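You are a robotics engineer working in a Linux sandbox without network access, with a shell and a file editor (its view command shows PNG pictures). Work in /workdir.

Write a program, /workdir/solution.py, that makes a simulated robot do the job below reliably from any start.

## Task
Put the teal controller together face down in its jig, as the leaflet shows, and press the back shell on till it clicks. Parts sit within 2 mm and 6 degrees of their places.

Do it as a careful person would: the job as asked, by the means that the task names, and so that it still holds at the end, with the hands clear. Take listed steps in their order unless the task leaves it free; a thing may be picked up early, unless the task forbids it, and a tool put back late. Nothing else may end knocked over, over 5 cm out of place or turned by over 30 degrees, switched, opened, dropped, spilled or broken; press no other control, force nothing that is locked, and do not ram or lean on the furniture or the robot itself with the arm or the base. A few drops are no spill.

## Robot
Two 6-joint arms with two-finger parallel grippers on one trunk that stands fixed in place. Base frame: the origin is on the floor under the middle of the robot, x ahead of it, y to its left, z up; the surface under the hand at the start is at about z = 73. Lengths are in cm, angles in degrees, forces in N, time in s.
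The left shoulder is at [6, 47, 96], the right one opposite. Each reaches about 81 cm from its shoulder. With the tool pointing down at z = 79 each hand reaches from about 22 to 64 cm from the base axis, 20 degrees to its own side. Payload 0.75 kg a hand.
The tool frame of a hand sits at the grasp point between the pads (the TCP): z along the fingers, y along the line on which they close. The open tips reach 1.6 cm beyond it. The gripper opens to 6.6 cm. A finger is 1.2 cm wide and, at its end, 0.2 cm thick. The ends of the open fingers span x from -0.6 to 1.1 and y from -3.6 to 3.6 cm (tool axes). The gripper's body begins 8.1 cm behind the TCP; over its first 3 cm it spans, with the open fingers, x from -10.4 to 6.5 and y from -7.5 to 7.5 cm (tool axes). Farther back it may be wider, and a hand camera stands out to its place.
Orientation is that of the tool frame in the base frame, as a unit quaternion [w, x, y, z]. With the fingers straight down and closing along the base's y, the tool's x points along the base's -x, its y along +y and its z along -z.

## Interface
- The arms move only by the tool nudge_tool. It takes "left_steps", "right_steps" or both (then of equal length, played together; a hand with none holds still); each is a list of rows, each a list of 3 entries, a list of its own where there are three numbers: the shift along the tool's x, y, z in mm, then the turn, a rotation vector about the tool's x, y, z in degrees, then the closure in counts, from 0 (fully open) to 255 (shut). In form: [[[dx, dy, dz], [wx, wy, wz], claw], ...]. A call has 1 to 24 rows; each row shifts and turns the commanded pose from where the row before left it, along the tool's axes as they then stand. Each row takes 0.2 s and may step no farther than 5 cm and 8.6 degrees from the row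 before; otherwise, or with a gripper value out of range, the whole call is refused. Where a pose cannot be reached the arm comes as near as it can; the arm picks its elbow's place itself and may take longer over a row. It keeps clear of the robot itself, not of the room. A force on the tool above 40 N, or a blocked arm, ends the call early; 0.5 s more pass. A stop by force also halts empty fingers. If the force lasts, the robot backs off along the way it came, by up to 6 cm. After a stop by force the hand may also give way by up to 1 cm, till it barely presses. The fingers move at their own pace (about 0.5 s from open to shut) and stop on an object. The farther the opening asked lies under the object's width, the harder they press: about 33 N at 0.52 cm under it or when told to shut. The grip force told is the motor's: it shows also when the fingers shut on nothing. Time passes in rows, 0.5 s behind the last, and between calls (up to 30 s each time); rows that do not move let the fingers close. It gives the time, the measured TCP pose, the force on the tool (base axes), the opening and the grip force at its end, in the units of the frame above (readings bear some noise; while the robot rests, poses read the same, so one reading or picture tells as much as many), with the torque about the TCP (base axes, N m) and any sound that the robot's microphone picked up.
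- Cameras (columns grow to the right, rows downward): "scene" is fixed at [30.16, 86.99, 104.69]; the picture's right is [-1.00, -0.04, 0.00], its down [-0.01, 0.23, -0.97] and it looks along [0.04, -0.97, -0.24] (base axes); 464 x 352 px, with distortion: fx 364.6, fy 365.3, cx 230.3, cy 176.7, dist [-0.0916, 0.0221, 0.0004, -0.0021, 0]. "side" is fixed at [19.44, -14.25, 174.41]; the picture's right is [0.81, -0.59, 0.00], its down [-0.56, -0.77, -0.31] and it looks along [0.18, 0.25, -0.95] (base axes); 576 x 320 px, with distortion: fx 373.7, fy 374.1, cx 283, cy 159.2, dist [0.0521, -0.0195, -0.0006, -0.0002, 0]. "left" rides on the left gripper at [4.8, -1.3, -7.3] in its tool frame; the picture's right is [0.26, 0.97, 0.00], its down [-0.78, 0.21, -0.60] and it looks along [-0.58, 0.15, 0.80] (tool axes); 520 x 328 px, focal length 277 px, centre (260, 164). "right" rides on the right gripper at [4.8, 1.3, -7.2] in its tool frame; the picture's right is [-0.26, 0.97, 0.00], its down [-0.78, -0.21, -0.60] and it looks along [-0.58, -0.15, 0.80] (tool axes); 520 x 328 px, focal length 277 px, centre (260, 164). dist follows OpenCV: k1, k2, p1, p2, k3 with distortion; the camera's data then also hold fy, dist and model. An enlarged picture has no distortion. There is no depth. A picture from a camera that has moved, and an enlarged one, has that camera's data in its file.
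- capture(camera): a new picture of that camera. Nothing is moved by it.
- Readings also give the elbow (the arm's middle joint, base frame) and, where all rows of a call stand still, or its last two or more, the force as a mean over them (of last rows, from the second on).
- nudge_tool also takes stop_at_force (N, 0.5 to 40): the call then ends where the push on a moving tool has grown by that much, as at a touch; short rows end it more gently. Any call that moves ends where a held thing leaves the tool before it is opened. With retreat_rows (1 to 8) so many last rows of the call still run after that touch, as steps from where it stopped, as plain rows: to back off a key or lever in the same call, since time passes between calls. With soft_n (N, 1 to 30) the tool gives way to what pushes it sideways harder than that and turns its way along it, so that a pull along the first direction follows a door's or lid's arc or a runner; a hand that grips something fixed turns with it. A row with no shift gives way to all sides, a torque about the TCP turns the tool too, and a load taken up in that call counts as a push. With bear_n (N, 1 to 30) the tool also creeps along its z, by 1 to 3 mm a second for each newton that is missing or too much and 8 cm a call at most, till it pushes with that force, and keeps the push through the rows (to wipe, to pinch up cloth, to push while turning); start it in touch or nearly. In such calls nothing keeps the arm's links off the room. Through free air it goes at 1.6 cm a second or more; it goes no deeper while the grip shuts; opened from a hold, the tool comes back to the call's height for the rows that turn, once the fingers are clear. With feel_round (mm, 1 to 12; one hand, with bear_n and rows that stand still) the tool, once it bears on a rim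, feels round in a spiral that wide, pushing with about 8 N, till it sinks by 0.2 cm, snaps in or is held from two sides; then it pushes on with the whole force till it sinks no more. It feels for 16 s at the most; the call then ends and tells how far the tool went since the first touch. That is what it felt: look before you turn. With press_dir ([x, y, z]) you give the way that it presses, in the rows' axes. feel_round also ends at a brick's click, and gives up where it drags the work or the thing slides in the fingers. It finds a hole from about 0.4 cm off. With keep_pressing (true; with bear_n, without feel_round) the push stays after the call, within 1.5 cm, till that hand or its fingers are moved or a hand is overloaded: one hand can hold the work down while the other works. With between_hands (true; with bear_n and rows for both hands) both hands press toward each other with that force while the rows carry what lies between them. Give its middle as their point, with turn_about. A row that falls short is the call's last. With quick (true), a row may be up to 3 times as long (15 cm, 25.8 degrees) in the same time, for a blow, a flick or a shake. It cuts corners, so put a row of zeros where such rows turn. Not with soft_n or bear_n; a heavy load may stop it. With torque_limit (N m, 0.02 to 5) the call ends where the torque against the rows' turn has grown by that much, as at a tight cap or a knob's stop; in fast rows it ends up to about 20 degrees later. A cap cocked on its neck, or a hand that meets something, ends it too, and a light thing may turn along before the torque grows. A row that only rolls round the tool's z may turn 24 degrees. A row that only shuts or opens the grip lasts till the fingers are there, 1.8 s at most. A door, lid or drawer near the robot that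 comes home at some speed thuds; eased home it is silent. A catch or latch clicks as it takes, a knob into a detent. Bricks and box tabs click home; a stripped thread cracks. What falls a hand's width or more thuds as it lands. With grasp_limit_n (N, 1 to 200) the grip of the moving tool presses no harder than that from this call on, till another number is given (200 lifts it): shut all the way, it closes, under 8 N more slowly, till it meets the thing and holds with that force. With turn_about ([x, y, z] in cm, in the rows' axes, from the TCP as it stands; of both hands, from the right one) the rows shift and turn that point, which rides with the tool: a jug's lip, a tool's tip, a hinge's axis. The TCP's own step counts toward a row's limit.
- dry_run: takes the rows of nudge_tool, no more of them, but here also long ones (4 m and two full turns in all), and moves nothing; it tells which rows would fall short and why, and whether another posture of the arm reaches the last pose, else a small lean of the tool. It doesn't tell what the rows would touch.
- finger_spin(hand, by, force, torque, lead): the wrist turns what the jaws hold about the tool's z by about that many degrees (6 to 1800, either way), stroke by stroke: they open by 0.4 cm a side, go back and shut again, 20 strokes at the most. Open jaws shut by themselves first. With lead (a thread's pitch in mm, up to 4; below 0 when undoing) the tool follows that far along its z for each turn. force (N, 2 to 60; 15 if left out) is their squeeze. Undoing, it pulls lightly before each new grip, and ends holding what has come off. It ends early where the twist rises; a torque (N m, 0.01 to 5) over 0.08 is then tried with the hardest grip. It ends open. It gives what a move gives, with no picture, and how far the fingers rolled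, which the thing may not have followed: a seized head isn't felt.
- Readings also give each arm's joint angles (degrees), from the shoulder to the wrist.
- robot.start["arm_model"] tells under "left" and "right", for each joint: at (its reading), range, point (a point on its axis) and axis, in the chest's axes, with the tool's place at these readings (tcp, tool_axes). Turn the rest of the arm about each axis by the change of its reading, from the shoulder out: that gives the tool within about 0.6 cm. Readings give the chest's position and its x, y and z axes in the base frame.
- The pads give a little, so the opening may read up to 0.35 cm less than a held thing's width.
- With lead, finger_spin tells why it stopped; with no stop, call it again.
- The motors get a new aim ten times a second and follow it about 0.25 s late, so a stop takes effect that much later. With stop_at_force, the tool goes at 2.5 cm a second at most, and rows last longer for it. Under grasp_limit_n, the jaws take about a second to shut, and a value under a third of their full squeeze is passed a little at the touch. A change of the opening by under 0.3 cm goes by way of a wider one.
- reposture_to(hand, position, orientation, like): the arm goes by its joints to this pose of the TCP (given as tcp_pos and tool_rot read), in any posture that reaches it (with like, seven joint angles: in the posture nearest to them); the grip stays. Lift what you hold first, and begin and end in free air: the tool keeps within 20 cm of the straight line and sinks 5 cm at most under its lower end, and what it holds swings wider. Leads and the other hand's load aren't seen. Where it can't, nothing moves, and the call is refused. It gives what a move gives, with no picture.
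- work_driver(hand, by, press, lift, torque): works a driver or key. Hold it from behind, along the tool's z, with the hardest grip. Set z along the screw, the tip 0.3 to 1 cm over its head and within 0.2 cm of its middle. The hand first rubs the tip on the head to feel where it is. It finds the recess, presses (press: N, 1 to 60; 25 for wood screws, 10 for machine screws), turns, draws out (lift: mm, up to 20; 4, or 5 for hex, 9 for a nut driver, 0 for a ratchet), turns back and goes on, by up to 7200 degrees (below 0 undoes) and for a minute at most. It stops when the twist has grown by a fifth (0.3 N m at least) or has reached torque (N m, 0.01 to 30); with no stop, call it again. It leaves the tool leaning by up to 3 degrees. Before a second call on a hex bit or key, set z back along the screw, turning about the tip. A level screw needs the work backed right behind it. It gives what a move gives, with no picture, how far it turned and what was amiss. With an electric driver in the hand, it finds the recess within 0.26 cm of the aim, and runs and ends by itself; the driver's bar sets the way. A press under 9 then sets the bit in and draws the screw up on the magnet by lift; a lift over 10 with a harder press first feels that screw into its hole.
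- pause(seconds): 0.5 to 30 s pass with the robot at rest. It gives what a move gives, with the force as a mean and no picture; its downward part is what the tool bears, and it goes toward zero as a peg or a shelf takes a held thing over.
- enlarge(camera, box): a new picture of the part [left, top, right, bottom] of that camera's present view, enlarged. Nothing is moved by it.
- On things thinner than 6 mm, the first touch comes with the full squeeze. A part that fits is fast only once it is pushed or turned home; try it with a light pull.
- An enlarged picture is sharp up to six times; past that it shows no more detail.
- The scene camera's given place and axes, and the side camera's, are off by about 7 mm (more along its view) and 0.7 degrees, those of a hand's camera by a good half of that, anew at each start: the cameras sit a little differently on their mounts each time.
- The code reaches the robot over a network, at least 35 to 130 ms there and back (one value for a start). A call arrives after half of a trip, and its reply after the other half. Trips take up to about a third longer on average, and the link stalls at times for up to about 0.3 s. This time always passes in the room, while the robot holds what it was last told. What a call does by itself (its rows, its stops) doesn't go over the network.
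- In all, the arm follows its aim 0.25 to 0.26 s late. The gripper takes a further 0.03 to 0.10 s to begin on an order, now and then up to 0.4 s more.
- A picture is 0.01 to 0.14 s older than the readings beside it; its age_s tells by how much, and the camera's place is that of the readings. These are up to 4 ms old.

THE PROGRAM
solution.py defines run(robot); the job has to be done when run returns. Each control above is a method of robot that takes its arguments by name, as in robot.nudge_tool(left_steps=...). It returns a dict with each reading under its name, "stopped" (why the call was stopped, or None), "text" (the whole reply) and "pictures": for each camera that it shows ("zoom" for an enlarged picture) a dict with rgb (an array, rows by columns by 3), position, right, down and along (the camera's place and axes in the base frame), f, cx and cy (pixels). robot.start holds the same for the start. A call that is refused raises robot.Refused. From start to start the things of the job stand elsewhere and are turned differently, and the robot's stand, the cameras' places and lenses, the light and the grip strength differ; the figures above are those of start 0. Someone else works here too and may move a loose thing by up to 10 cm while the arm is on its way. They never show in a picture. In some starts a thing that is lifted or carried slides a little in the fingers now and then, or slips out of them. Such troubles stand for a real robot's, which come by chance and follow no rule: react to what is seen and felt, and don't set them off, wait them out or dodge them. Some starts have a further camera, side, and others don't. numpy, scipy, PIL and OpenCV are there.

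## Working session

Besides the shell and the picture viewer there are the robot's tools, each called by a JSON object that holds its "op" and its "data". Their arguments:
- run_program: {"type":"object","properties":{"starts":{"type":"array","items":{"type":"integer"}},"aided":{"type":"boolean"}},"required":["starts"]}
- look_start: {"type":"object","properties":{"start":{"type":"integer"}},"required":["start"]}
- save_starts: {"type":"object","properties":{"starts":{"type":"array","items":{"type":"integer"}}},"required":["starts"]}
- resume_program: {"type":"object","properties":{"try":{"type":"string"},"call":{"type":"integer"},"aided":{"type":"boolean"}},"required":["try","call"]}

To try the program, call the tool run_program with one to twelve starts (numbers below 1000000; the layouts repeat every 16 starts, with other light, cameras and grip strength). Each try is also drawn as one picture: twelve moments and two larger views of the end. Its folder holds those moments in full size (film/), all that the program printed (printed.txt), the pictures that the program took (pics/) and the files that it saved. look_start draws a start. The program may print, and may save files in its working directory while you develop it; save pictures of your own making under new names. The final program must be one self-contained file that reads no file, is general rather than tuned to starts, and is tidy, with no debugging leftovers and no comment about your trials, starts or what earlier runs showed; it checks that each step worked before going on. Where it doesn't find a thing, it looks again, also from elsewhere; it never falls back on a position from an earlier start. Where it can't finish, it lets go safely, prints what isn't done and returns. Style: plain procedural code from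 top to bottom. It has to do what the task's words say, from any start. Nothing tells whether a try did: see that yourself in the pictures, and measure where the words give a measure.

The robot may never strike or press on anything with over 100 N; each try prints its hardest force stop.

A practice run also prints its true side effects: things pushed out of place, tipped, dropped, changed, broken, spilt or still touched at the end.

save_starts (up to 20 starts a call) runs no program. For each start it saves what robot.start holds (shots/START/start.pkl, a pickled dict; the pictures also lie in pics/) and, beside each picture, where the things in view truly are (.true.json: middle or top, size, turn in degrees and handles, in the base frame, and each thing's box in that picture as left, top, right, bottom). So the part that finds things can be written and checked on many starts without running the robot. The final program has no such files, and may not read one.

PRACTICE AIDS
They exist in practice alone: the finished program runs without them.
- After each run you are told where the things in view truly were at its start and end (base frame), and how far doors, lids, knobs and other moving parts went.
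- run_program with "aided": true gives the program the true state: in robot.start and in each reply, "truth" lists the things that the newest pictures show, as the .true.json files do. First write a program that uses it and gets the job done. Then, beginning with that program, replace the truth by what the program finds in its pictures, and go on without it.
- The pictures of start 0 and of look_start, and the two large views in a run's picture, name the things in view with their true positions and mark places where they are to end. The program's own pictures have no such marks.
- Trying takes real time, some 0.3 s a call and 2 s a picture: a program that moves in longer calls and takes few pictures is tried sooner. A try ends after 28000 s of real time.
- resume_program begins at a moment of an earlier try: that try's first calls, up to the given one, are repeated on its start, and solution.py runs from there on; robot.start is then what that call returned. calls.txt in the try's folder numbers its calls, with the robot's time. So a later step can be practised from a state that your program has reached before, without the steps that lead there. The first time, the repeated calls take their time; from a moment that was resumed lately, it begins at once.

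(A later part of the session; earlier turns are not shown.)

```bash
cd /workdir; cat src/b_models.py src/d_plan.py
```

```text
# ---------------------------------------------------------------- the things
# Each has its own frame: origin under its middle, z up, x toward the direction key's end.

MAT_TOP, TABLE_TOP = 73.6, 73.0
RINGS = {"purple": (-2.75, 0), "orange": (-5.25, 0), "white": (-4, 1.25), "yellow": (-4, -1.25)}
PINS = ((-1.6, .9), (1.6, .9))
CELLS = 50      # cells per cm in a thing's height map


def outline(a, b, r, steps=3, x=0, y=0):
    """A rectangle of half sides a and b, with its corners rounded in so many steps."""
    t = np.radians(np.arange(4)[:, None] * 90 + np.linspace(0, 90, steps + 1)).ravel()
    sx, sy = np.repeat([1, -1, -1, 1], steps + 1), np.repeat([1, 1, -1, -1], steps + 1)
    return np.c_[x + sx * (a - r) + r * np.cos(t), y + sy * (b - r) + r * np.sin(t)]


def box(x, y, a, b):
    return np.array([[x - a, y - b], [x + a, y - b], [x + a, y + b], [x - a, y + b]], float)


def circle(x, y, r, steps=32):
    t = np.arange(steps) * 2 * np.pi / steps
    return np.c_[x + r * np.cos(t), y + r * np.sin(t)]


def cross(x, a, b):
    arm = np.array([[a, -b], [a, b], [b, b]])
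    return np.vstack([arm @ turn([0, 0, 90 * k])[:2, :2].T for k in range(4)]) + [x, 0]


def at(points, z):
    return np.c_[points, np.full(len(points), z)]


def rim(points, z):
    return np.stack([at(points, z), at(np.roll(points, -1, 0), z)], 1)


def posts(points, z0, z1):
    return np.stack([at(points, z0), at(points, z1)], 1)


def model(solids, edges, paints, face, period=360, drums=(), painted=.35):
    """solids: (outline, bottom, top), later ones cut into earlier ones; edges: what shows as lines;
    paints: (colour, points that have it, points that don't); face: height of its main face;
    period: the turn that leaves it the same; drums: (radius, bottom, top) of round walls;
    painted: how much its colours count, beside its edges, in finding it."""
    size = np.max([np.r_[abs(o).max(0), z1] for o, _, z1 in solids], 0)
    low, high = np.full((2, *((size[1::-1] + .1) * 2 * CELLS).astype(int)), -9, np.float32)
    for o, z0, z1 in solids:
        corners = [np.round(((o + size[:2] + .1) * CELLS - .5) * 16).astype(np.int32)]
        cv2.fillPoly(low, corners, z0, shift=4)
        cv2.fillPoly(high, corners, z1, shift=4)
    i, j = np.nonzero(high[::4, ::4] > 0)
    skin = np.vstack([np.c_[np.c_[j, i] * 4 / CELLS - size[:2] - .1, z[4 * i, 4 * j]] for z in (low, (low + high) / 2, high)])
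    return dict(size=size, low=cv2.dilate(low, None), high=cv2.erode(high, None), skin=skin, edges=np.vstack(edges),
                paints=paints, face=face, period=period, drums=drums, painted=painted)


def jig_model():
    plate, pads = outline(8.8, 4.6, .64), [box(0, 0, 1.2, 2.4), box(6.46, 0, .35, .8), box(-6.46, 0, .35, .8)]
    solids = [(plate, 0, .5)] + [(pad, 0, 1.0) for pad in pads]
    edges = [rim(plate, .5)] + [rim(pad, 1.0) for pad in pads]
    stands = [flat(s * 7.065, 0, 0, 90 - 90 * s) for s in (1, -1)]
    stands += [flat(x, s * 2.965, 0, 90 * s) for s in (1, -1) for x in (4.1, -4.1)]
    side = np.array([[0, .5], [0, 1.5], [.25, 1.85], [.81, 1.85], [.81, .5]])
    for T in stands:
        solids += [(apply(T, at(box(.4, 0, .4, .69), 0))[:, :2], 0, 1.5), (apply(T, at(box(.53, 0, .28, .69), 0))[:, :2], 0, 1.85)]
        a, b = (apply(T, np.insert(side, 1, y, 1)) for y in (.69, -.69))
        edges += [np.stack([a[:-1], a[1:]], 1), np.stack([b[:-1], b[1:]], 1), np.stack([a[1:4], b[1:4]], 1)]
    paints = [("white", np.array([apply(T, [.45, 0, 1.7]) for T in stands]),
               np.array([apply(T, [.45, y, .5]) for T in stands for y in (1.8, -1.8)])),
              ("dark", at(box(0, 0, .6, 1.5), 1), at(box(0, 0, 2.2, 1.5), .5))]
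    return model(solids, edges, paints, .8, 180)


def front_model():
    outer, inner = outline(6.99, 2.9, 2.18), outline(6.8, 2.71, 1.99)
    block, hole = outline(1.5, 1.5, .34, x=4), cross(4, 1.29, .478)
    solids = [(outer, 0, 1.09), (inner, 0, .2), (block, 0, .7), (hole, -9, -9)]
    edges = [rim(outer, 1.09), rim(inner, 1.09), rim(block, .7), rim(hole, .7)]
    paints = [("teal", at(np.r_[box(0, -.5, .7, 1), box(4, 0, 1, 1), box(0, 0, 6, 1.5)], .4), at(outline(7.7, 3.6, 2.5), .5))]
    for colour, (x, y) in RINGS.items():
        solids += [(circle(x, y, .785), 0, .7), (circle(x, y, .582), -9, -9)]
        edges += [rim(circle(x, y, .785), .7), rim(circle(x, y, .582), .7)]
    for x, y in PINS:
        solids += [(circle(x, y, .45), 0, .8), (circle(x, y, .2), 0, 1.8)]
        edges += [rim(circle(x, y, .45, 12), .8)]
    for s in (1, -1):
        for x in (3.5, -3.5):
            solids += [(box(x, s * 2.58, 1, .09), 0, 1.37)]
            edges += [rim(box(x, s * 2.486, 1, 0), 1.37)[:1]]
        solids += [(box(s * 6.68, 0, .09, .6), 0, 1.37)]
        edges += [rim(box(s * 6.585, 0, 0, .6), 1.37)[1:2]]
    rings = np.vstack([circle(x, y, .68, 8) for x, y in RINGS.values()])
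    return model(solids, edges, paints + [("teal", at(-rings, .7), at(rings, .7))], .9)


def sheet_model():
    shape = outline(6, 2.2, 1.75)
    dots = np.array([[x + d * dx, d * dy] for x, d in ((-4, 1.25), (4, .9)) for dx, dy in ((1, 0), (-1, 0), (0, 1), (0, -1))])
    edges = [rim(shape, .15)] + [rim(circle(x, y, .295, 16), .15) for x, y in PINS]
    edges += [rim(circle(x, y, .218, 16), .4) for x, y in dots]
    paints = [("white", at(np.r_[box(0, -.5, .6, .8), box(0, 0, 2.5, 1.5)], .15), at(outline(6.8, 3, 2), 0))]
    return model([(shape, 0, .15)] + [(circle(x, y, .4), 0, .39) for x, y in dots], edges, paints, .2)


def board_model():
    shape = outline(6.3, 2.4, 1.86)
    solids, edges = [(shape, 0, .16)], [rim(shape, .16)]
    edges += [rim(circle(x, y, r, 16), .16) for x, y in PINS for r in (.3, .433)]
    edges += [rim(box(*chip), .24) for chip in ((0, -.8, .46, .46), (0, 1.2, .305, .205), (1.5, -1.3, .26, .21), (4.2, 1.7, .354, .155))]
    for x, a, b, gap, end in ((-4, 2.05, 1.545, .99, 1.71), (4.2, 1.54, .944, .79, 1.31)):
        for s in (1, -1):
            solids += [(box(x + s * (a - .09), 0, .09, .61), 0, .55)]
            edges += [rim(box(x + s * a, 0, 0, .61), .56)[1:2]]
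            for t in (1, -1):
                solids += [(box(x + s * (gap + end) / 2, t * (b - .09), (end - gap) / 2, .09), 0, .55)]
                edges += [rim(box(x + s * (gap + end) / 2, t * b, (end - gap) / 2, 0), .56)[:1]]
    paints = [("green", at(np.r_[box(0, 0, 4, .3), box(0, 0, .9, 1.9), box(0, 0, 2.5, 1.9)], .16), at(outline(7, 3.1, 2), 0))]
    return model(solids, edges, paints, .2)


def back_model():
    wall, lid = outline(7, 2.9, 2.2), outline(7, 2.9, 2.03, 8)
    paints = [("teal", at(np.r_[box(0, 0, 1, 1.5), box(0, 0, 3.5, 2), box(0, 0, 6, 1)], 1.7), at(outline(8, 3.9, 2.5), .9))]
    return model([(lid, 0, 1.55)], [rim(wall, 0), rim(lid, 1.55)], paints, 1.5, 180)


def battery_model():
    shape, band = outline(1.8, 1.3, .12), np.array([[1.12, -1.3], [1.12, 1.3]])
    edges = [rim(shape, .8), rim(shape, 0), rim(band, .8)[:1], posts(band, 0, .8)]
    paints = [("amber", at(np.r_[box(1.46, 0, 0, .3), box(1.46, 0, 0, .9)], .8), at(np.r_[box(-.3, 0, .8, .8), box(0, 0, .3, .3)], .8))]
    return model([(shape, 0, .8)], edges, paints, .8)


def motor_model():
    blocks = box(-.4, 0, .9, .7), box(.95, 0, .35, .7)
    edges = [e for b in blocks for e in (rim(b, 1), rim(b, 0), posts(b, 0, 1))]
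    paints = [("amber", at(box(.95, 0, .08, .35), .9), at(box(-.4, 0, .4, .35), .9))]
    return model([(b, 0, 1) for b in blocks], edges, paints, 1.0)


def key_model():
    disc, stem = circle(0, 0, 1.45, 48), cross(0, 1.2, .4)
    edges = [rim(disc, 1.2), rim(disc, 1.05), rim(stem, 0), posts(stem, 0, 1.05)]
    paints = [("dark", at(np.r_[circle(0, 0, .5, 4), circle(0, 0, 1, 8)], 1.1), at(circle(0, 0, 2.2, 12), .8))]
    return model([(disc, 1.05, 1.2), (stem, 0, 1.2)], edges, paints, 1.2, 90, painted=.25)


def button_model(colour):
    flange, stem = circle(0, 0, .7), circle(0, 0, .55)
    paints = [(colour, np.r_[at(circle(0, 0, .3, 6), 1), at(circle(0, 0, .15, 3), .6)], at(circle(0, 0, 1.35, 10), .7))]
    return model([(flange, 1.05, 1.2), (stem, 0, 1.2)], [rim(flange, 1.2), rim(flange, 1.05), rim(stem, 0)],
                 paints, 1.1, 0, [(.55, 0, 1.05)], .35 if colour == "white" else .55)


MODEL = {"jig": jig_model(), "front": front_model(), "board": board_model(), "sheet": sheet_model(),
         "back": back_model(), "battery": battery_model(), "motor": motor_model(),
         **{colour: button_model(colour) for colour in RINGS}, "key": key_model()}
MAT = dict(size=np.array([36, 16, 0]), edges=rim(box(0, 0, 36, 16), 0), drums=(), painted=.35,
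           paints=[("wood", at(np.r_[box(0, 0, 37.2, 12), box(0, 0, 37.2, 4), box(0, 0, 33, 17.2), box(0, 0, 25, 17.2)], 0),
                    at(np.r_[box(0, 0, 34.8, 12), box(0, 0, 34.8, 4), box(0, 0, 33, 14.8), box(0, 0, 25, 14.8)], 0))])


def joined(m, part, T):
    """The model m with a part fixed on it at the level pose T."""
    warp = np.c_[T[:2, :2], (T[:2, 3] + m["size"][:2] + .1 - T[:2, :2] @ (part["size"][:2] + .1)) * CELLS]
    over = cv2.warpAffine(part["high"], warp, m["high"].shape[::-1], flags=cv2.INTER_NEAREST, borderValue=-9) + np.float32(T[2, 3])
    j, i = np.moveaxis(((m["edges"][..., :2] + m["size"][:2] + .1) * CELLS).astype(int), -1, 0)
    shown = (over[i, j] < m["edges"][..., 2] + .05).any(1)
    high = np.maximum(m["high"], over)
    paints = [m["paints"][0]] + [(colour, apply(T, inside), apply(T, outside)) for colour, inside, outside in part["paints"][:1]]
    return dict(m, size=np.r_[m["size"][:2], high.max()], high=high, low=np.zeros_like(high), period=360, face=1.5,
                skin=np.r_[m["skin"], apply(T, part["skin"])], edges=np.r_[m["edges"][shown], apply(T, part["edges"])],
                paints=paints if part["size"][0] > 3 else m["paints"])


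def finger_section(z, opening, side):
    """The four corners of a finger's cross-section at z along the tool."""
    back, y = 1.6 - z, opening * .495 - .01
    xs, ys = (-.145 - .346 * back, .843 + .202 * back), (y + .096 * back, y + .18 + .437 * back)
    return np.array([[xs[i], side * ys[j], z] for i, j in ((0, 0), (1, 0), (1, 1), (0, 1))])


def fingers_model(opening):
    """The outline of the two fingers, in the tool's frame."""
    edges = []
    for side in (1, -1):
        tip, root = finger_section(1.6, opening, side), finger_section(-2, opening, side)
        edges += [[tip[0], tip[1]], [tip[0], root[0]], [tip[2], root[2]]]
    return dict(edges=np.array(edges), drums=())

# ---------------------------------------------------------------- planning

PLACE = {}      # pose of each loose thing, as last seen
FITTED = {"jig": np.eye(4)}     # pose on the jig of each part that is in; the jig's model takes them up
ROOM = {}       # the mat's pose, the height map of all that stands fixed and the margin kept from it
ORIGIN, GRID, SPAN = np.array([0., -75]), 10, (1500, 1000)
DOWN = pose(v=(0, 180, 0))
HOVER = 3.5


def grips(width, level, lowest, depth, squeeze, azimuths=(0, 180), spots=((0, 0),), leans=range(-20, 46, 5), best=15, extra=0):
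    """Tool poses in a thing's frame that pinch it at the height level, leaning about the closing line.

    depth: how far up the finger it is pinched; lowest: the fingertips stay above that; best: the favoured lean.
    """
    found = []
    for azimuth, (x, y), lean in itertools.product(azimuths, spots, leans):
        up = depth if abs(lean) > 50 else min(depth, (level - lowest - .5 * abs(np.sin(lean * RAD))) / np.cos(lean * RAD))
        T = flat(x, y, level, azimuth) @ DOWN @ pose(v=(0, lean, 0)) @ pose((.07 * up - .35, 0, up - 1.6))
        cost = ((lean - best) / (20 if lean > best else 16)) ** 2 + .3 * (abs(x) + abs(y) > 0) + extra
        found.append(dict(pose=T, width=width, squeeze=squeeze, cost=cost))
    return found


BUTTON_GRIPS = grips(1.4, 1.125, .3, .25, 25, (0,), leans=range(-50, 51, 5), best=0)
GRIPS = {"jig": grips(1.38, 1.45, .8, .4, 30, spots=[(x, y) for x in (-4.1, 4.1) for y in (-3.5, 3.5)], azimuths=(90, 270))
         + grips(1.38, 1.45, .8, .4, 30, spots=[(-7.6, 0), (7.6, 0)]),
         "front": grips(5.8, .65, .2, .25, 20, spots=((0, 0), (-2, 0), (2, 0))),
         "back": grips(5.8, 1.0, .5, .25, 20, (0,), ((0, 0), (-2, 0), (2, 0))),
         "sheet": grips(4.4, .08, -.3, .3, 14, spots=((0, 0), (-1.2, 0), (1.2, 0))),
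         "board": grips(4.8, .08, -.3, .3, 20, spots=((0, 0), (-1.2, 0), (1.2, 0)))
         + grips(4.1, .4, .18, .2, 25, (90, 270), [(-4, 0)], extra=3) + grips(3.08, .4, .18, .2, 25, (90, 270), [(4.2, 0)], extra=3),
         "battery": grips(2.6, .45, .17, .2, 12) + grips(3.6, .55, .33, .2, 12, (90, 270), extra=1),
         "motor": grips(1.4, .55, .2, .2, 14) + grips(2.6, .65, .35, .2, 14, (90, 270), extra=1),
         "key": grips(2.9, 1.125, .3, .28, 25, range(0, 90, 15), leans=range(-30, 46, 5), best=-8),
         **{colour: BUTTON_GRIPS for colour in RINGS}}

# thing: (what it goes into, its pose there, the height above that at which it enters and at which it is let go)
SEAT = {"front": ("jig", flat(0, 0, 1), .85, .1), "key": ("front", flat(4, 0, -.35), 1.05, .6),
        **{colour: ("front", flat(x, y, -.35), 1.05, .65) for colour, (x, y) in RINGS.items()},
        "sheet": ("front", flat(0, 0, .85), 1.05, .57), "board": ("front", flat(0, 0, 1.2), .7, .3),
        "battery": ("board", flat(-4, 0, .16), .4, .1), "motor": ("board", flat(4.2, 0, .16), .4, .1),
        "back": ("front", flat(0, 0, 1.1), .4, .2)}


def cells_of(P):
    j, i = np.moveaxis(((P[..., :2] - ORIGIN) * GRID).astype(int), -1, 0)
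    return np.clip(i, 0, SPAN[0] - 1), np.clip(j, 0, SPAN[1] - 1)


def lay_ground(mat, leaflet=(-60, 60)):
    """The table, the mat, the robot's platform and, as a slope behind the mat between two of its x, the leaflet."""
    X, Y = np.meshgrid(*[ORIGIN[k] + np.arange(SPAN[1 - k]) / GRID for k in (0, 1)])
    x, y, _ = np.moveaxis(apply(inv(mat), np.dstack([X, Y, X])), -1, 0)
    slope = np.clip((y - 16.5) * 1.45, 0, 27) * ((x > leaflet[0]) & (x < leaflet[1]) | (y > 22))
    ground = np.where((abs(x) < 36) & (abs(y) < 16), MAT_TOP, TABLE_TOP + slope)
    ROOM.update(mat=mat, ground=np.where(X < 16, 88, ground).astype(np.float32))


def obstacles(without=None, places=PLACE):
    """Height maps of all but one thing, widened by 0.1, 0.4 and 1.5 cm."""
    H = ROOM["ground"].copy()
    for name, T in places.items():
        if name not in (without, ARM["left"]["load"], ARM["right"]["load"]):
            P = apply(T, MODEL[name]["skin"])
            np.maximum.at(H, cells_of(P), P[:, 2].astype(np.float32))
    return [cv2.dilate(H, np.ones((n, n))) for n in (3, 9, 31)]


def finger_points(opening):
    mix = np.linspace(0, 1, 4)[:, None, None]
    sections = [finger_section(z, opening, side) for z in (1.6, 1.3, 1, .5, 0, -1, -2, -3.5) for side in (1, -1)]
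    return np.vstack([(s[[0, 3]] * mix + s[[1, 2]] * (1 - mix)).reshape(-1, 3) for s in sections])


BODY = np.array([[x, y, z] for x, z in ((6.5, -6.5), (6.5, -9), (2, -5.5), (-2, -5.5), (-4, -8.1), (-7, -9.5), (-10.4, -10.8), (-10.4, -14))
                 for y in np.linspace(-7.5, 7.5, 7)] + list(itertools.product((-4, 4), (-4, 4), (-14, -18, -22))))


def clearance(tools, points, heights):
    """Least height of the tool's points over a height map, for each tool pose."""
    P = points @ np.swapaxes(tools[..., :3, :3], -1, -2) + tools[..., None, :3, 3]
    return (P[..., 2] - heights[cells_of(P)]).min(-1)


def strain(hand, tools):
    """How awkward the tool poses are for the arm; infinite where it can't take them."""
    q = joints_for(hand, tools)
    margin = np.minimum(q - LOW, HIGH - q)
    cost = (np.maximum(50 - q[..., 2], 0) / 11) ** 2 + (np.maximum(q[..., 2] - 125, 0) / 10) ** 2
    cost += (np.maximum(15 - margin, 0) ** 2).sum(-1) / 100
    return np.where((margin > 3).all(-1), cost, np.inf)


def twins(name, T):
    """The poses in which the thing looks the same as in T."""
    return T[..., None, :, :] @ np.array([flat(0, 0, 0, a) for a in range(0, 360, MODEL[name]["period"] or 15)])


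def grip_costs(hand, name, T, choices, maps=None):
    """Cost of having the thing at the pose(s) T in each of the grips, for each of its twins."""
    tools = twins(name, T)[..., None, :, :] @ np.array([g["pose"] for g in choices])
    cost = strain(hand, tools) + strain(hand, raised(tools, HOVER + 1)) / 4
    if maps is not None:
        for width in {g["width"] for g in choices}:
            which = np.isfinite(cost) & [g["width"] == width for g in choices]
            fingers = np.r_[finger_points(width), finger_points(min(width + .6, FULL_OPEN))]
            clear = (clearance(tools[which], fingers, maps[0]) > 0) & (clearance(tools[which], BODY, maps[2]) > .5)
            cost[which] += (tools[which][:, 2, 1] / .15) ** 2 + np.where(clear, np.clip(-3 * clearance(tools[which], fingers, maps[1]), 0, 1.5), np.inf)
    return cost


def best_move(name, start, goal, maps):
    """The cheapest way of taking the thing from start to goal in one hand: (cost, hand, grip, start's twin)."""
    moves = []
    for hand in HANDS:
        take, give = (grip_costs(hand, name, T, GRIPS[name], maps) for T in (start, goal))
        cost = take + give.min(0) + [g["cost"] for g in GRIPS[name]]
        twin, k = np.unravel_index(cost.argmin(), cost.shape)
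        moves.append((cost[twin, k], hand, GRIPS[name][k], twins(name, start)[twin]))
    return min(moves, key=lambda move: move[0])


def resting_places(name, maps):
    """Poses in which the thing could be put down on a free part of the mat."""
    free = cv2.distanceTransform((abs(maps[0] - MAT_TOP) < .05).astype(np.uint8), cv2.DIST_L2, 5) / GRID
    a, b, _ = MODEL[name]["size"]
    spine = at(np.linspace([b - a, 0], [a - b, 0], 5), 0)
    poses = np.array([ROOM["mat"] @ flat(x, y, 0, yaw) for x in np.arange(-32, 33, 2) for y in np.arange(-14, 15, 1)
                      for yaw in range(0, MODEL[name]["period"] or 1, 15)])
    poses = poses[clearance(poses * [1, 1, 0, 1] * [[1], [1], [0], [1]], spine, -free) > b + .8]
    return poses[::len(poses) // 2500 + 1]


def plan_move(name, goal):
    """The next move toward goal, by way of a resting place if no hand can do it at once.

    Returns (cost, hand, grip, the pose it is taken at, the resting place or None).
    """
    start, maps = PLACE[name], obstacles(name)
    plans = [best_move(name, start, goal, maps) + (None,)]
    if plans[0][0] > 6:
        stops, own = resting_places(name, maps), np.array([g["cost"] for g in GRIPS[name]])
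        there = [grip_costs(hand, name, stops, GRIPS[name]).min(1) + own for hand in HANDS]
        rough = sum(np.min([(cost + grip_costs(hand, name, T, GRIPS[name], maps).min(0)).min(1)
                            for hand, cost in zip(HANDS, there)], 0) for T in (start, goal))
        for stop in stops[np.argsort(rough + .01 * norm(stops[:, :2, 3] - start[:2, 3], axis=1))[:12]]:
            first, second = best_move(name, start, stop, maps), best_move(name, stop, goal, maps)
            plans.append((first[0] + second[0] + (9 if name in ("sheet", "board") else 4),) + first[1:] + (stop,))
    return min(plans, key=lambda plan: plan[0])


def seat_in_jig(name):
    """Where the part sits on the jig, or will."""
    return FITTED[name] if name in FITTED else seat_in_jig(SEAT[name][0]) @ SEAT[name][1]


# ---------------------------------------------------------------- moving

def follow(robot, hand, path, pace=3.0, claw=None, **options):
    """Runs along a path of joint readings, each joint commanded ahead by its friction."""
    arm = ARM[hand]
    way = np.tanh(np.diff([arm["q"], *path], axis=0) / .1)
    aims = np.array([arm["q"], *path]) + arm["sag"] + np.r_[way[:1], way] * DRAG
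    reply = send(robot, hand, spaced(hand, aims, pace), claw, **options)
    if not reply["stopped"]:
        learn_sag(hand, way[-1].round(), .7)
    return reply


def line(hand, start, end):
    """Joint readings along the straight way between two tool poses, as far as it can be reached."""
    shift, spin = end[:3, 3] - start[:3, 3], turn_of(end[:3, :3] @ start[:3, :3].T)
    count = int(norm(shift) / 2) + 1
    poses = [pose(start[:3, 3] + shift * k / count, spin * k / count) @ pose(v=turn_of(start[:3, :3])) for k in range(1, count + 1)]
    return [q for q in joints_for(hand, np.array(poses)) if q[2] > LOW[2] - 5]


def lift(robot, hand, height, pace=1.0):
    now = tool_at(hand)
    return follow(robot, hand, line(hand, now, raised(now, height)) or [ARM[hand]["q"] - [0, height, 0, 0, 0, 0]], pace)


def hand_points(hand):
    """Points of the fingers, the gripper's body and what it holds, in the tool's frame."""
    points = [finger_points(FULL_OPEN), finger_points(1.4), BODY]
    if ARM[hand]["load"]:
        points.append(apply(ARM[hand]["held"], MODEL[ARM[hand]["load"]]["skin"][::23]))
    return np.vstack(points)


def travel(robot, hand, target, claw=None):
    """Goes to a tool pose in free air, as low as is safe."""
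    now, heights = tool_at(hand), obstacles()[2]
    points, ways = hand_points(hand), []
    for rise in (0, 2, 4, 7, 11, 16):
        ends = np.array([raised(now, rise), raised(target, rise)])
        a, b = joints_for(hand, ends)
        if rise == 0 or min(a[2], b[2]) > LOW[2]:
            shares = np.linspace(0, 1, int(abs(b - a).max() / 4) + 2)
            plain = a + shares[:, None] * (b - a)
            tools = np.array([tool_at(hand, q) for q in plain])
            tools[:, 2, 3] = np.interp(shares, (0, 1), ends[:, 2, 3])
            level = joints_for(hand, tools)
            middle = np.where((level > LOW).all(1, keepdims=True) & (level < HIGH).all(1, keepdims=True), level, plain)
            room = clearance(np.array([tool_at(hand, q) for q in middle]), points, heights).min()
            path = line(hand, now, ends[0]) + list(middle[1:]) + line(hand, ends[1], target) if rise else list(middle[1:])
            ways.append((room, path))
            if room > ROOM["margin"]:
                break
    return not follow(robot, hand, max(ways, key=lambda way: way[0])[1], 3.0, claw)["stopped"]


def set_fingers(robot, hand, opening, **options):
    return send(robot, hand, [ARM[hand]["aim"]], claw_for(opening), **options)


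def claw_for(opening):
    return int(np.clip(round(255 * (1 - opening / FULL_OPEN)), 0, 255))


def park(robot, hand):
    spot = flat(28, 40 if hand == "left" else -40, 100) @ DOWN
    if norm(tool_at(hand)[:3, 3] - spot[:3, 3]) > 5:
        travel(robot, hand, spot)


def make_room(robot, hand):
    park(robot, HANDS[hand == "left"])


def viewpoints(hand, point, distances, slants):
    """Tool poses from which the point shows clear of the fingers, with their joint readings and their strain."""
    sight = mount(hand)[:3, :3] @ [0, -.28, .96]
    upright = pose(v=np.cross(sight, [0, 0, 1]) / norm(sight[:2]) * np.arccos(sight[2]) / RAD) @ pose(-mount(hand)[:3, 3])
    rolls = np.array([DOWN @ flat(0, 0, 0, roll) @ upright for roll in range(0, 360, 30)])
    eyes = np.array([flat(*point, azimuth) @ pose(v=(0, slant, 0)) @ pose((0, 0, distance))
                     for azimuth in range(0, 360, 24) for slant in slants for distance in distances])
    tools = (eyes[:, None] @ rolls).reshape(-1, 4, 4)
    tools = tools[(strain(hand, tools) < 3) & (tools[:, 2, 2] < -.7)]
    tools = tools[clearance(tools, hand_points(hand), obstacles()[2]) > ROOM["margin"] + 1.5]
    return tools, joints_for(hand, tools), strain(hand, tools)
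```

```bash
cd /workdir; cat src/c_vision.py
```

```text
# ---------------------------------------------------------------- seeing

WIDTH, HEIGHT = 520, 328
HUES = {"teal": (172, 20), "green": (130, 28), "orange": (21, 11), "yellow": (46, 11), "amber": (40, 14), "purple": (282, 35),
        "wood": (33, 18)}
COLOURS = list(HUES) + ["white", "dark"]


def nominal_mount(hand):
    s = -1 if hand == "left" else 1
    right, along = np.array([-.256 * s, .96668, 0]), np.array([-.5768, -.15275 * s, .80248])
    M = pose((4.835, 1.279 * s, -7.259))
    M[:3, :3] = np.c_[right, np.cross(along, right), along]
    return M


def mount(hand):
    return nominal_mount(hand) @ pose(ARM[hand]["cal"][12:15], ARM[hand]["cal"][15:])


def camera(view):
    return tool_at(view["hand"], view["q"]) @ mount(view["hand"])


def pixels(view, C):
    """Picture positions of points in the camera's frame."""
    return view["centre"] + view["f"] * C[..., :2] / np.maximum(C[..., 2:], .5)


def wide_view(hand):
    return dict(hand=hand, f=ARM[hand]["focal"], centre=np.array([WIDTH, HEIGHT]) / 2, q=ARM[hand]["q"])


def unhidden(view):
    """Mask of the picture's parts that the fingers leave free."""
    mask = np.ones((HEIGHT, WIDTH), np.uint8)
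    to_camera = inv(mount(view["hand"]))
    for side in (1, -1):
        finger = np.vstack([finger_section(z, view["opening"], side) for z in (1.6, -5.5)])
        y = view["opening"] / 2
        root = [[x, side * (y + dy), z] for x, z in ((2.25, -3.6), (3.1, -5.9), (-2, -5.9)) for dy in (.5, 4)]
        for solid in (finger, root):
            hull = cv2.convexHull(np.clip(pixels(view, apply(to_camera, solid)), -2e4, 2e4).astype(np.int32))
            cv2.fillConvexPoly(mask, hull, 0)
    margin = int(3 + view["f"] * .004)
    return cv2.erode(mask, np.ones((2 * margin + 1,) * 2), borderValue=0)


def snap(robot, hand, points=None, margin=12):
    """A picture of the hand's camera, enlarged around the given points of the room if there are any."""
    arm = ARM[hand]
    zoom = 1
    if points is not None:
        wide = wide_view(hand)
        u = np.clip(pixels(wide, apply(inv(camera(wide)), points)), 0, (WIDTH, HEIGHT))
        zoom = np.clip(min((WIDTH, HEIGHT) / (np.ptp(u, axis=0) + 2 * margin)), 1, 6)
        half = np.array([WIDTH, HEIGHT]) / zoom / 2
        middle = np.clip((u.min(0) + u.max(0)) / 2, half, (WIDTH, HEIGHT) - half)
    if zoom > 1.1:
        picture = robot.enlarge(camera=hand, box=[round(v) for v in np.r_[middle - half, middle + half]])["pictures"]["zoom"]
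    else:
        picture = robot.capture(camera=hand)["pictures"][hand]
    # The picture's own place is a fresher reading of the joints, but lies a steady bit off the tool's.
    T = pose(picture["position"])
    T[:3, :3] = np.c_[picture["right"], picture["down"], picture["along"]]
    T = T @ inv(nominal_mount(hand))
    if arm["fresh"]:
        arm["shifts"].append(T[:3, 3] - chain(hand, arm["q"])[0][:3, 3])
    T[:3, 3] -= np.median(arm["shifts"], 0)
    arm["q"], arm["fresh"] = joints_for(hand, base_error(hand, arm["cal"]) @ T) + arm["cal"][:6], False
    view = dict(hand=hand, q=arm["q"].copy(), opening=arm["opening"], f=picture["f"],
                centre=np.array([picture["cx"], picture["cy"]]), image=np.array(picture["rgb"], np.float32))
    view["free"] = unhidden(view)
    return view


def hide_load(view):
    """Takes what the hand holds out of the view's free part."""
    arm = ARM[view["hand"]]
    u = pixels(view, apply(inv(mount(view["hand"])) @ arm["held"], MODEL[arm["load"]]["skin"]))
    hull = cv2.convexHull(np.clip(u, -2e4, 2e4).astype(np.int32))
    cv2.fillConvexPoly(view["free"], hull, 0)
    cv2.polylines(view["free"], [hull], True, 0, int(4 + view["f"] * .025))


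def blocked(m, P, eye):
    """Which of the points P the thing m hides from the eye, both in its own frame."""
    ray = (eye - P) / norm(eye - P, axis=1)[:, None] + 1e-9
    ends = np.stack([(m["size"] * [-1, -1, 0] - P) / ray, (m["size"] - P) / ray])
    near, far = np.maximum(ends.min(0).max(1), .05), ends.max(0).min(1)
    hit = np.flatnonzero(far > near)
    t = near[hit, None] + np.minimum(far - near, 5)[hit, None] * np.linspace(0, 1, 50)
    Q = P[hit, None] + ray[hit, None] * t[..., None]
    j, i = np.moveaxis(((Q[..., :2] + m["size"][:2] + .1) * CELLS).astype(int), -1, 0)
    out = np.zeros(len(P), bool)
    out[hit] = ((Q[..., 2] < m["high"][i, j] - .01) & (Q[..., 2] > m["low"][i, j] + .01)).any(1)
    return out


def edge_points(m, eye, step):
    """Points on the edges that show from the eye, and the edges' directions, in the thing's frame."""
    edges = m["edges"]
    for r, z0, z1 in m["drums"]:
        a = np.arctan2(eye[1], eye[0]) + np.array([1, -1]) * np.arccos(min(1, r / (norm(eye[:2]) + 1e-9)))
        edges = np.r_[edges, posts(r * np.c_[np.cos(a), np.sin(a)], z0, z1)]
    span = edges[:, 1] - edges[:, 0]
    length = norm(span, axis=1)
    way = span / (length[:, None] + 1e-9)
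    along = np.arange(step / 2, length.sum(), step)
    k = np.searchsorted(length.cumsum(), along)
    P, way = edges[k, 1] - way[k] * (length.cumsum()[k] - along)[:, None], way[k]
    ray = (eye - P) / norm(eye - P, axis=1)[:, None]
    shows = abs((ray * way).sum(1)) < .97
    if "high" in m:
        shows &= ~blocked(m, P, eye)
    return P[shows], way[shows]


def in_sight(view, C, covers):
    """Which points of the camera's frame are in the picture and hidden neither by fingers nor by covers."""
    u = np.clip(pixels(view, C), 0, (WIDTH - 1, HEIGHT - 1)).astype(int)
    good = (view["free"][u[:, 1], u[:, 0]] > 0) & (C[:, 2] > 1)
    for name, T in covers:
        good &= ~blocked(MODEL[name], apply(inv(T), C), inv(T)[:3, 3])
    return good


def edges_across(image, u, normal, reach):
    """Offsets and strengths (0 to 1) of the sharp edges met along each normal."""
    steps = np.arange(-reach - 4, reach + 5)
    line = 0
    for aside in (-1.5, 0, 1.5):
        q = (u[:, None] + normal[:, None] * steps[:, None] + aside * normal[:, None, ::-1] * [1, -1] - .5).astype(np.float32)
        line = line + cv2.remap(image, q[..., 0], q[..., 1], cv2.INTER_LINEAR, borderMode=cv2.BORDER_REPLICATE) / 3
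    slope, drift = (line[:, 5:-3] - line[:, 3:-5]) / 2, (line[:, 8:] - line[:, :-8]) / 8
    size = norm(slope, axis=2)
    sharp = (norm(slope - drift, axis=2) / ((line[:, 5:-3] + line[:, 3:-5]).mean(2) / 2 + 20))[:, 1:-1]
    before, here, after = size[:, :-2], size[:, 1:-1], size[:, 2:]
    peak = (here >= before) & (here > after)
    fine = .5 * (before - after) / np.minimum(before - 2 * here + after, -1e-6)
    return steps[5:-5] + peak * fine, peak * sharp ** 2 / (sharp ** 2 + .05 ** 2)


def fit(view, m, T0, slack, doubt, covers=()):
    """Lays the model's edges on the picture's, beginning at the pose T0 in the camera's frame.

    slack: how far T0 may be off (cm, degrees, own axes); doubt: the same in the picture (cm).
    Returns the pose, the share of its edges that were seen, the share in sight and the fit's information.
    """
    T, scale = T0, view["f"] / norm(T0[:3, 3])
    prior = 1 / np.array(slack, float) ** 2
    widths = np.geomspace(max(1.5, min(doubt * scale, 14)), 1, 5)
    for n, width in enumerate(np.r_[np.repeat(widths, 2), 1]):
        if n % 4 == 0:
            P, way = edge_points(m, inv(T)[:3, 3], max(3.5 / scale, norm(np.diff(m["edges"], axis=1), axis=2).sum() / 700))
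            good = in_sight(view, apply(T, P), covers)
            if good.sum() < 12:
                return T0, 0, 0, np.zeros((6, 6))
            P, way = P[good], way[good]
        C = apply(T, P)
        u = pixels(view, C)
        normal = (pixels(view, apply(T, P + way * .01)) - u)[:, ::-1] * [1, -1]
        normal /= norm(normal, axis=1)[:, None] + 1e-9
        offsets, strengths = edges_across(view["image"], u, normal, int(3 * width) + 3)
        pull = strengths * np.exp(-.5 * (offsets / width) ** 2)
        total = pull.sum(1)
        weight = total / (total + .15)
        row = (np.c_[normal, -(normal * C[:, :2]).sum(1) / C[:, 2]] * view["f"] / C[:, 2:]) @ T[:3, :3]
        J = np.c_[row, np.cross(P, row) * RAD]
        JW = J.T * weight / (width ** 2 * max(1, len(P) / 150))
        gradient = JW @ ((pull * offsets).sum(1) / (total + 1e-9)) - prior * twist(inv(T0) @ T)
        step = np.linalg.solve(JW @ J + np.diag(prior), gradient)
        T = T @ pose(step[:3], step[3:])
    return T, weight.mean(), good.mean(), JW @ J


def colour_maps(image):
    """How much each pixel has of each of COLOURS."""
    hue, saturation, _ = cv2.split(cv2.cvtColor(np.maximum(image, 0) + 4, cv2.COLOR_RGB2HSV))
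    strong = np.clip((saturation - .14) / .24, 0, 1)
    maps = [strong * np.exp(-(wrap(hue - middle) / width) ** 2) for middle, width in HUES.values()]
    return maps + [np.log(image.min(2) + 12) / .6, -np.log(image.max(2) + 12) / .6]


def paint_score(m, mean_of):
    """How well the colours suit the model; mean_of(colour, points) averages a colour map."""
    return sum(np.clip(mean_of(colour, inside) - mean_of(colour, outside), -.5, .8) / .8
               for colour, inside, outside in m["paints"]) / len(m["paints"])


def paint_match(view, m, T, covers=()):
    def mean_of(colour, P):
        C = apply(T, P)
        good = in_sight(view, C, covers)
        u = np.clip(pixels(view, C[good] if good.any() else C), 0, (WIDTH - 1, HEIGHT - 1)).astype(int)
        return view["colours"][COLOURS.index(colour)][u[:, 1], u[:, 0]].mean()

    if "colours" not in view:
        view["colours"] = colour_maps(cv2.GaussianBlur(view["image"], (0, 0), 1) * ARM[view["hand"]]["balance"])
    return paint_score(m, mean_of)


def top_view(views, middle, span, cell):
    """Edge maps (eight directions) and colour maps of the views as seen from above.

    They lie on the level plane through middle and reach span (x, y) from it.
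    """
    half = np.ceil(np.array(span) / cell).astype(int)
    corner, level, fine = middle[:2] - (half + .5) * cell, middle[2], 3
    total = np.zeros((8 + len(COLOURS), *(2 * half[::-1] + 1)), np.float32)
    weights = np.zeros_like(total[0])

    def project(view, first, last, fine):
        X, Y = np.meshgrid(*[corner[k] + (np.arange(first[k] * fine, last[k] * fine) + .5) * cell / fine for k in (0, 1)])
        C = apply(inv(camera(view)), np.dstack([X, Y, X * 0 + level]))
        u = (pixels(view, C) - .5).astype(np.float32)
        steep = (camera(view)[2, 3] - level) / norm(C, axis=2)
        return u, (cv2.remap(view["free"], u, None, cv2.INTER_NEAREST) * (C[..., 2] > 1) * (steep > .3)).astype(np.float32), steep

    for view in views:
        _, free, steep = project(view, (0, 0), 2 * half + 1, 1)
        weight = (free * steep ** 10).astype(np.float32)
        j, i, w, h = cv2.boundingRect((weight > weight.max() * (.03 if len(views) > 1 else 0)).astype(np.uint8))
        if w == 0:
            continue
        blur = .4 * view["f"] * cell / fine * steep[free > 0].max() / (camera(view)[2, 3] - level)
        u, free, _ = project(view, (j, i), (j + w, i + h), fine)
        top = cv2.remap(cv2.GaussianBlur(view["image"], (0, 0), max(blur, .5)) * ARM[view["hand"]]["balance"],
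                        u, None, cv2.INTER_LINEAR, borderMode=cv2.BORDER_REPLICATE)
        sharp = cv2.GaussianBlur(top, (0, 0), .7) - .8 * cv2.GaussianBlur(top, (0, 0), 3)
        gx, gy = (cv2.Sobel(sharp, -1, *d) / (8 * (top.mean(2, keepdims=True) + 20)) for d in ((1, 0), (0, 1)))
        xx, yy, xy = (gx * gx).sum(2), (gy * gy).sum(2), (gx * gy).sum(2)
        maps = []
        for a in np.arange(8, dtype=np.float32) * np.pi / 4:
            energy = np.maximum((xx - yy) * np.cos(a) + 2 * xy * np.sin(a) - .4 * (xx + yy), 0)
            maps.append(2 * cv2.dilate(energy / (energy + .025 ** 2) * free, None))
        part = np.s_[..., i:i + h, j:j + w]
        total[part] += [cv2.resize(M, (w, h), interpolation=cv2.INTER_AREA) * weight[part] for M in maps + colour_maps(top)]
        weights[part] += weight[part]
    total /= weights + np.float32(1e-12)
    for k, M in enumerate(total):
        if k < 8:
            M[:] = cv2.GaussianBlur(M, (0, 0), .7) - cv2.GaussianBlur(M, (0, 0), 5)
        elif weights.any():
            M[weights == 0] = np.median(M[weights > 0])
    eye = camera(views[0])[:3, 3] if len(views) == 1 else np.r_[middle[:2], 900]
    return dict(maps=total, corner=corner, level=level, cell=cell, eye=eye)


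def scan(top, m, guesses, reach, taken=(), keep=1):
    """Slides each guessed pose by up to reach (x, y) over a top view. Returns the best (score, pose) pairs.

    taken: (name, pose) of things on whose ground it isn't looked for.
    """
    M, cell, eye = top["maps"], top["cell"], top["eye"]
    steps = np.ceil(np.array(reach) / cell).astype(int)

    def on_plane(Q):
        return (eye + (Q - eye) * (top["level"] - eye[2]) / (Q[:, 2:] - eye[2]))[:, :2]

    def mean_over(channels, Q):
        first = np.clip(((on_plane(Q) - top["corner"]) / cell).astype(int) - steps, 0, M.shape[:0:-1] - 2 * steps - 1)
        return sum(M[k, i:i + 2 * steps[1] + 1, j:j + 2 * steps[0] + 1] for k, (j, i) in zip(channels, first)) / max(len(Q), 1)

    shifts = np.dstack(np.meshgrid(*[np.arange(-s, s + 1) * cell for s in steps]))
    best, which = np.full(shifts.shape[:2], -9.), np.zeros(shifts.shape[:2], int)
    for n, T in enumerate(guesses):
        P, way = edge_points(m, apply(inv(T), eye), max(cell * .7, norm(np.diff(m["edges"], axis=1), axis=2).sum() / 220))
        d = on_plane(apply(T, P + way * .01)) - on_plane(apply(T, P))
        score = mean_over(np.round(np.arctan2(d[:, 0], -d[:, 1]) / np.pi * 8).astype(int) % 8, apply(T, P))
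        score = (1 - m["painted"]) * score + m["painted"] * paint_score(m, lambda c, Q: mean_over([8 + COLOURS.index(c)] * len(Q), apply(T, Q)))
        which[score > best], best = n, np.maximum(score, best)
    for name, T in taken:
        local = apply(inv(T), np.dstack([guesses[0][:2, 3] + shifts, np.full(best.shape, T[2, 3])]))
        best[(abs(local[..., :2]) < MODEL[name]["size"][:2] + .3).all(2)] = -9
    found = []
    for _ in range(keep):
        i, j = np.unravel_index(best.argmax(), best.shape)
        if best[i, j] > 0:
            found.append((best[i, j], pose((*shifts[i, j], 0)) @ guesses[which[i, j]]))
        best[norm(shifts - shifts[i, j], axis=2) < m["size"][1]] = -9
    return found


# ---------------------------------------------------------------- calibration
# Per arm: six joint offsets, the shoulder's offset and the camera's offset on its mount.

CAL_SPREAD = np.array([2.5] * 6 + [.5, .5, 1, .6, .6, .6] + [.3] * 3 + [.6] * 3)
SIGHTINGS = []      # (hand, joint readings, spot or None for the fingers, pose in the camera's frame, information)
SPOTS = []          # [pose, height it rests at, name] of things while they lay still


def note_sighting(view, spot, T, information):
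    floor = np.diag(np.array([.02, .02, .03, .12, .12, .08]) ** 2)
    SIGHTINGS.append((view["hand"], view["q"], spot, T, inv(inv(information + np.eye(6) * 1e-6) + floor)))


def calibrate(rounds=2):
    """Finds the offsets that make all sightings agree, with the things lying level at their heights."""
    first = {hand: 18 * k for k, hand in enumerate(HANDS)}
    for n in range(rounds):
        A, b = np.zeros((36 + 6 * len(SPOTS),) * 2), np.zeros(36 + 6 * len(SPOTS))
        terms = [(first[hand] + np.arange(18), np.eye(18), -ARM[hand]["cal"], np.diag(CAL_SPREAD ** -2.)) for hand in HANDS]
        for k, (T, height, _) in enumerate(SPOTS):
            level = turn_of(T[:3, :3].T @ turn([0, 0, yaw_of(T)]))
            terms.append((36 + 6 * k + np.arange(6), np.eye(6), np.r_[0, 0, height - T[2, 3], level], np.diag([1e-4, 1e-4, 400, 40, 40, 1e-4])))
        for hand, q, spot, T, information in SIGHTINGS:
            cal, J = ARM[hand]["cal"], np.zeros((6, 24))
            J[:, 12:18] = adjoint(inv(T))
            if spot is None:
                miss, spot = twist(inv(mount(hand) @ T)), 0
            else:
                tool = chain(hand, q + cal[:6])[0]
                seen = tool @ mount(hand) @ T
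                J[:, :6] = np.kron(np.eye(2), seen[:3, :3].T) @ jacobian(hand, q + cal[:6], seen[:3, 3])
                J[:, 6:12], J[:, 18:] = adjoint(inv(seen) @ pose(SHOULDER[hand])), -np.eye(6)
                miss = twist(inv(base_error(hand, cal) @ seen) @ SPOTS[spot][0])
            outlier = miss @ information @ miss / (25 * 30 ** max(0, rounds - n - 2))
            columns = np.r_[first[hand] + np.arange(18), 36 + 6 * spot + np.arange(6)][:len(b) - 18]
            terms.append((columns, J[:, :len(columns)], miss, information / (1 + outlier)))
        for columns, J, miss, information in terms:
            A[np.ix_(columns, columns)] += J.T @ information @ J
            b[columns] += J.T @ information @ miss
        step = np.linalg.solve(A, b)
        for hand in HANDS:
            ARM[hand]["cal"] = ARM[hand]["cal"] + step[first[hand]:first[hand] + 18]
        for spot, x in zip(SPOTS, step[36:].reshape(-1, 6)):
            spot[0] = spot[0] @ pose(x[:3], x[3:])
```

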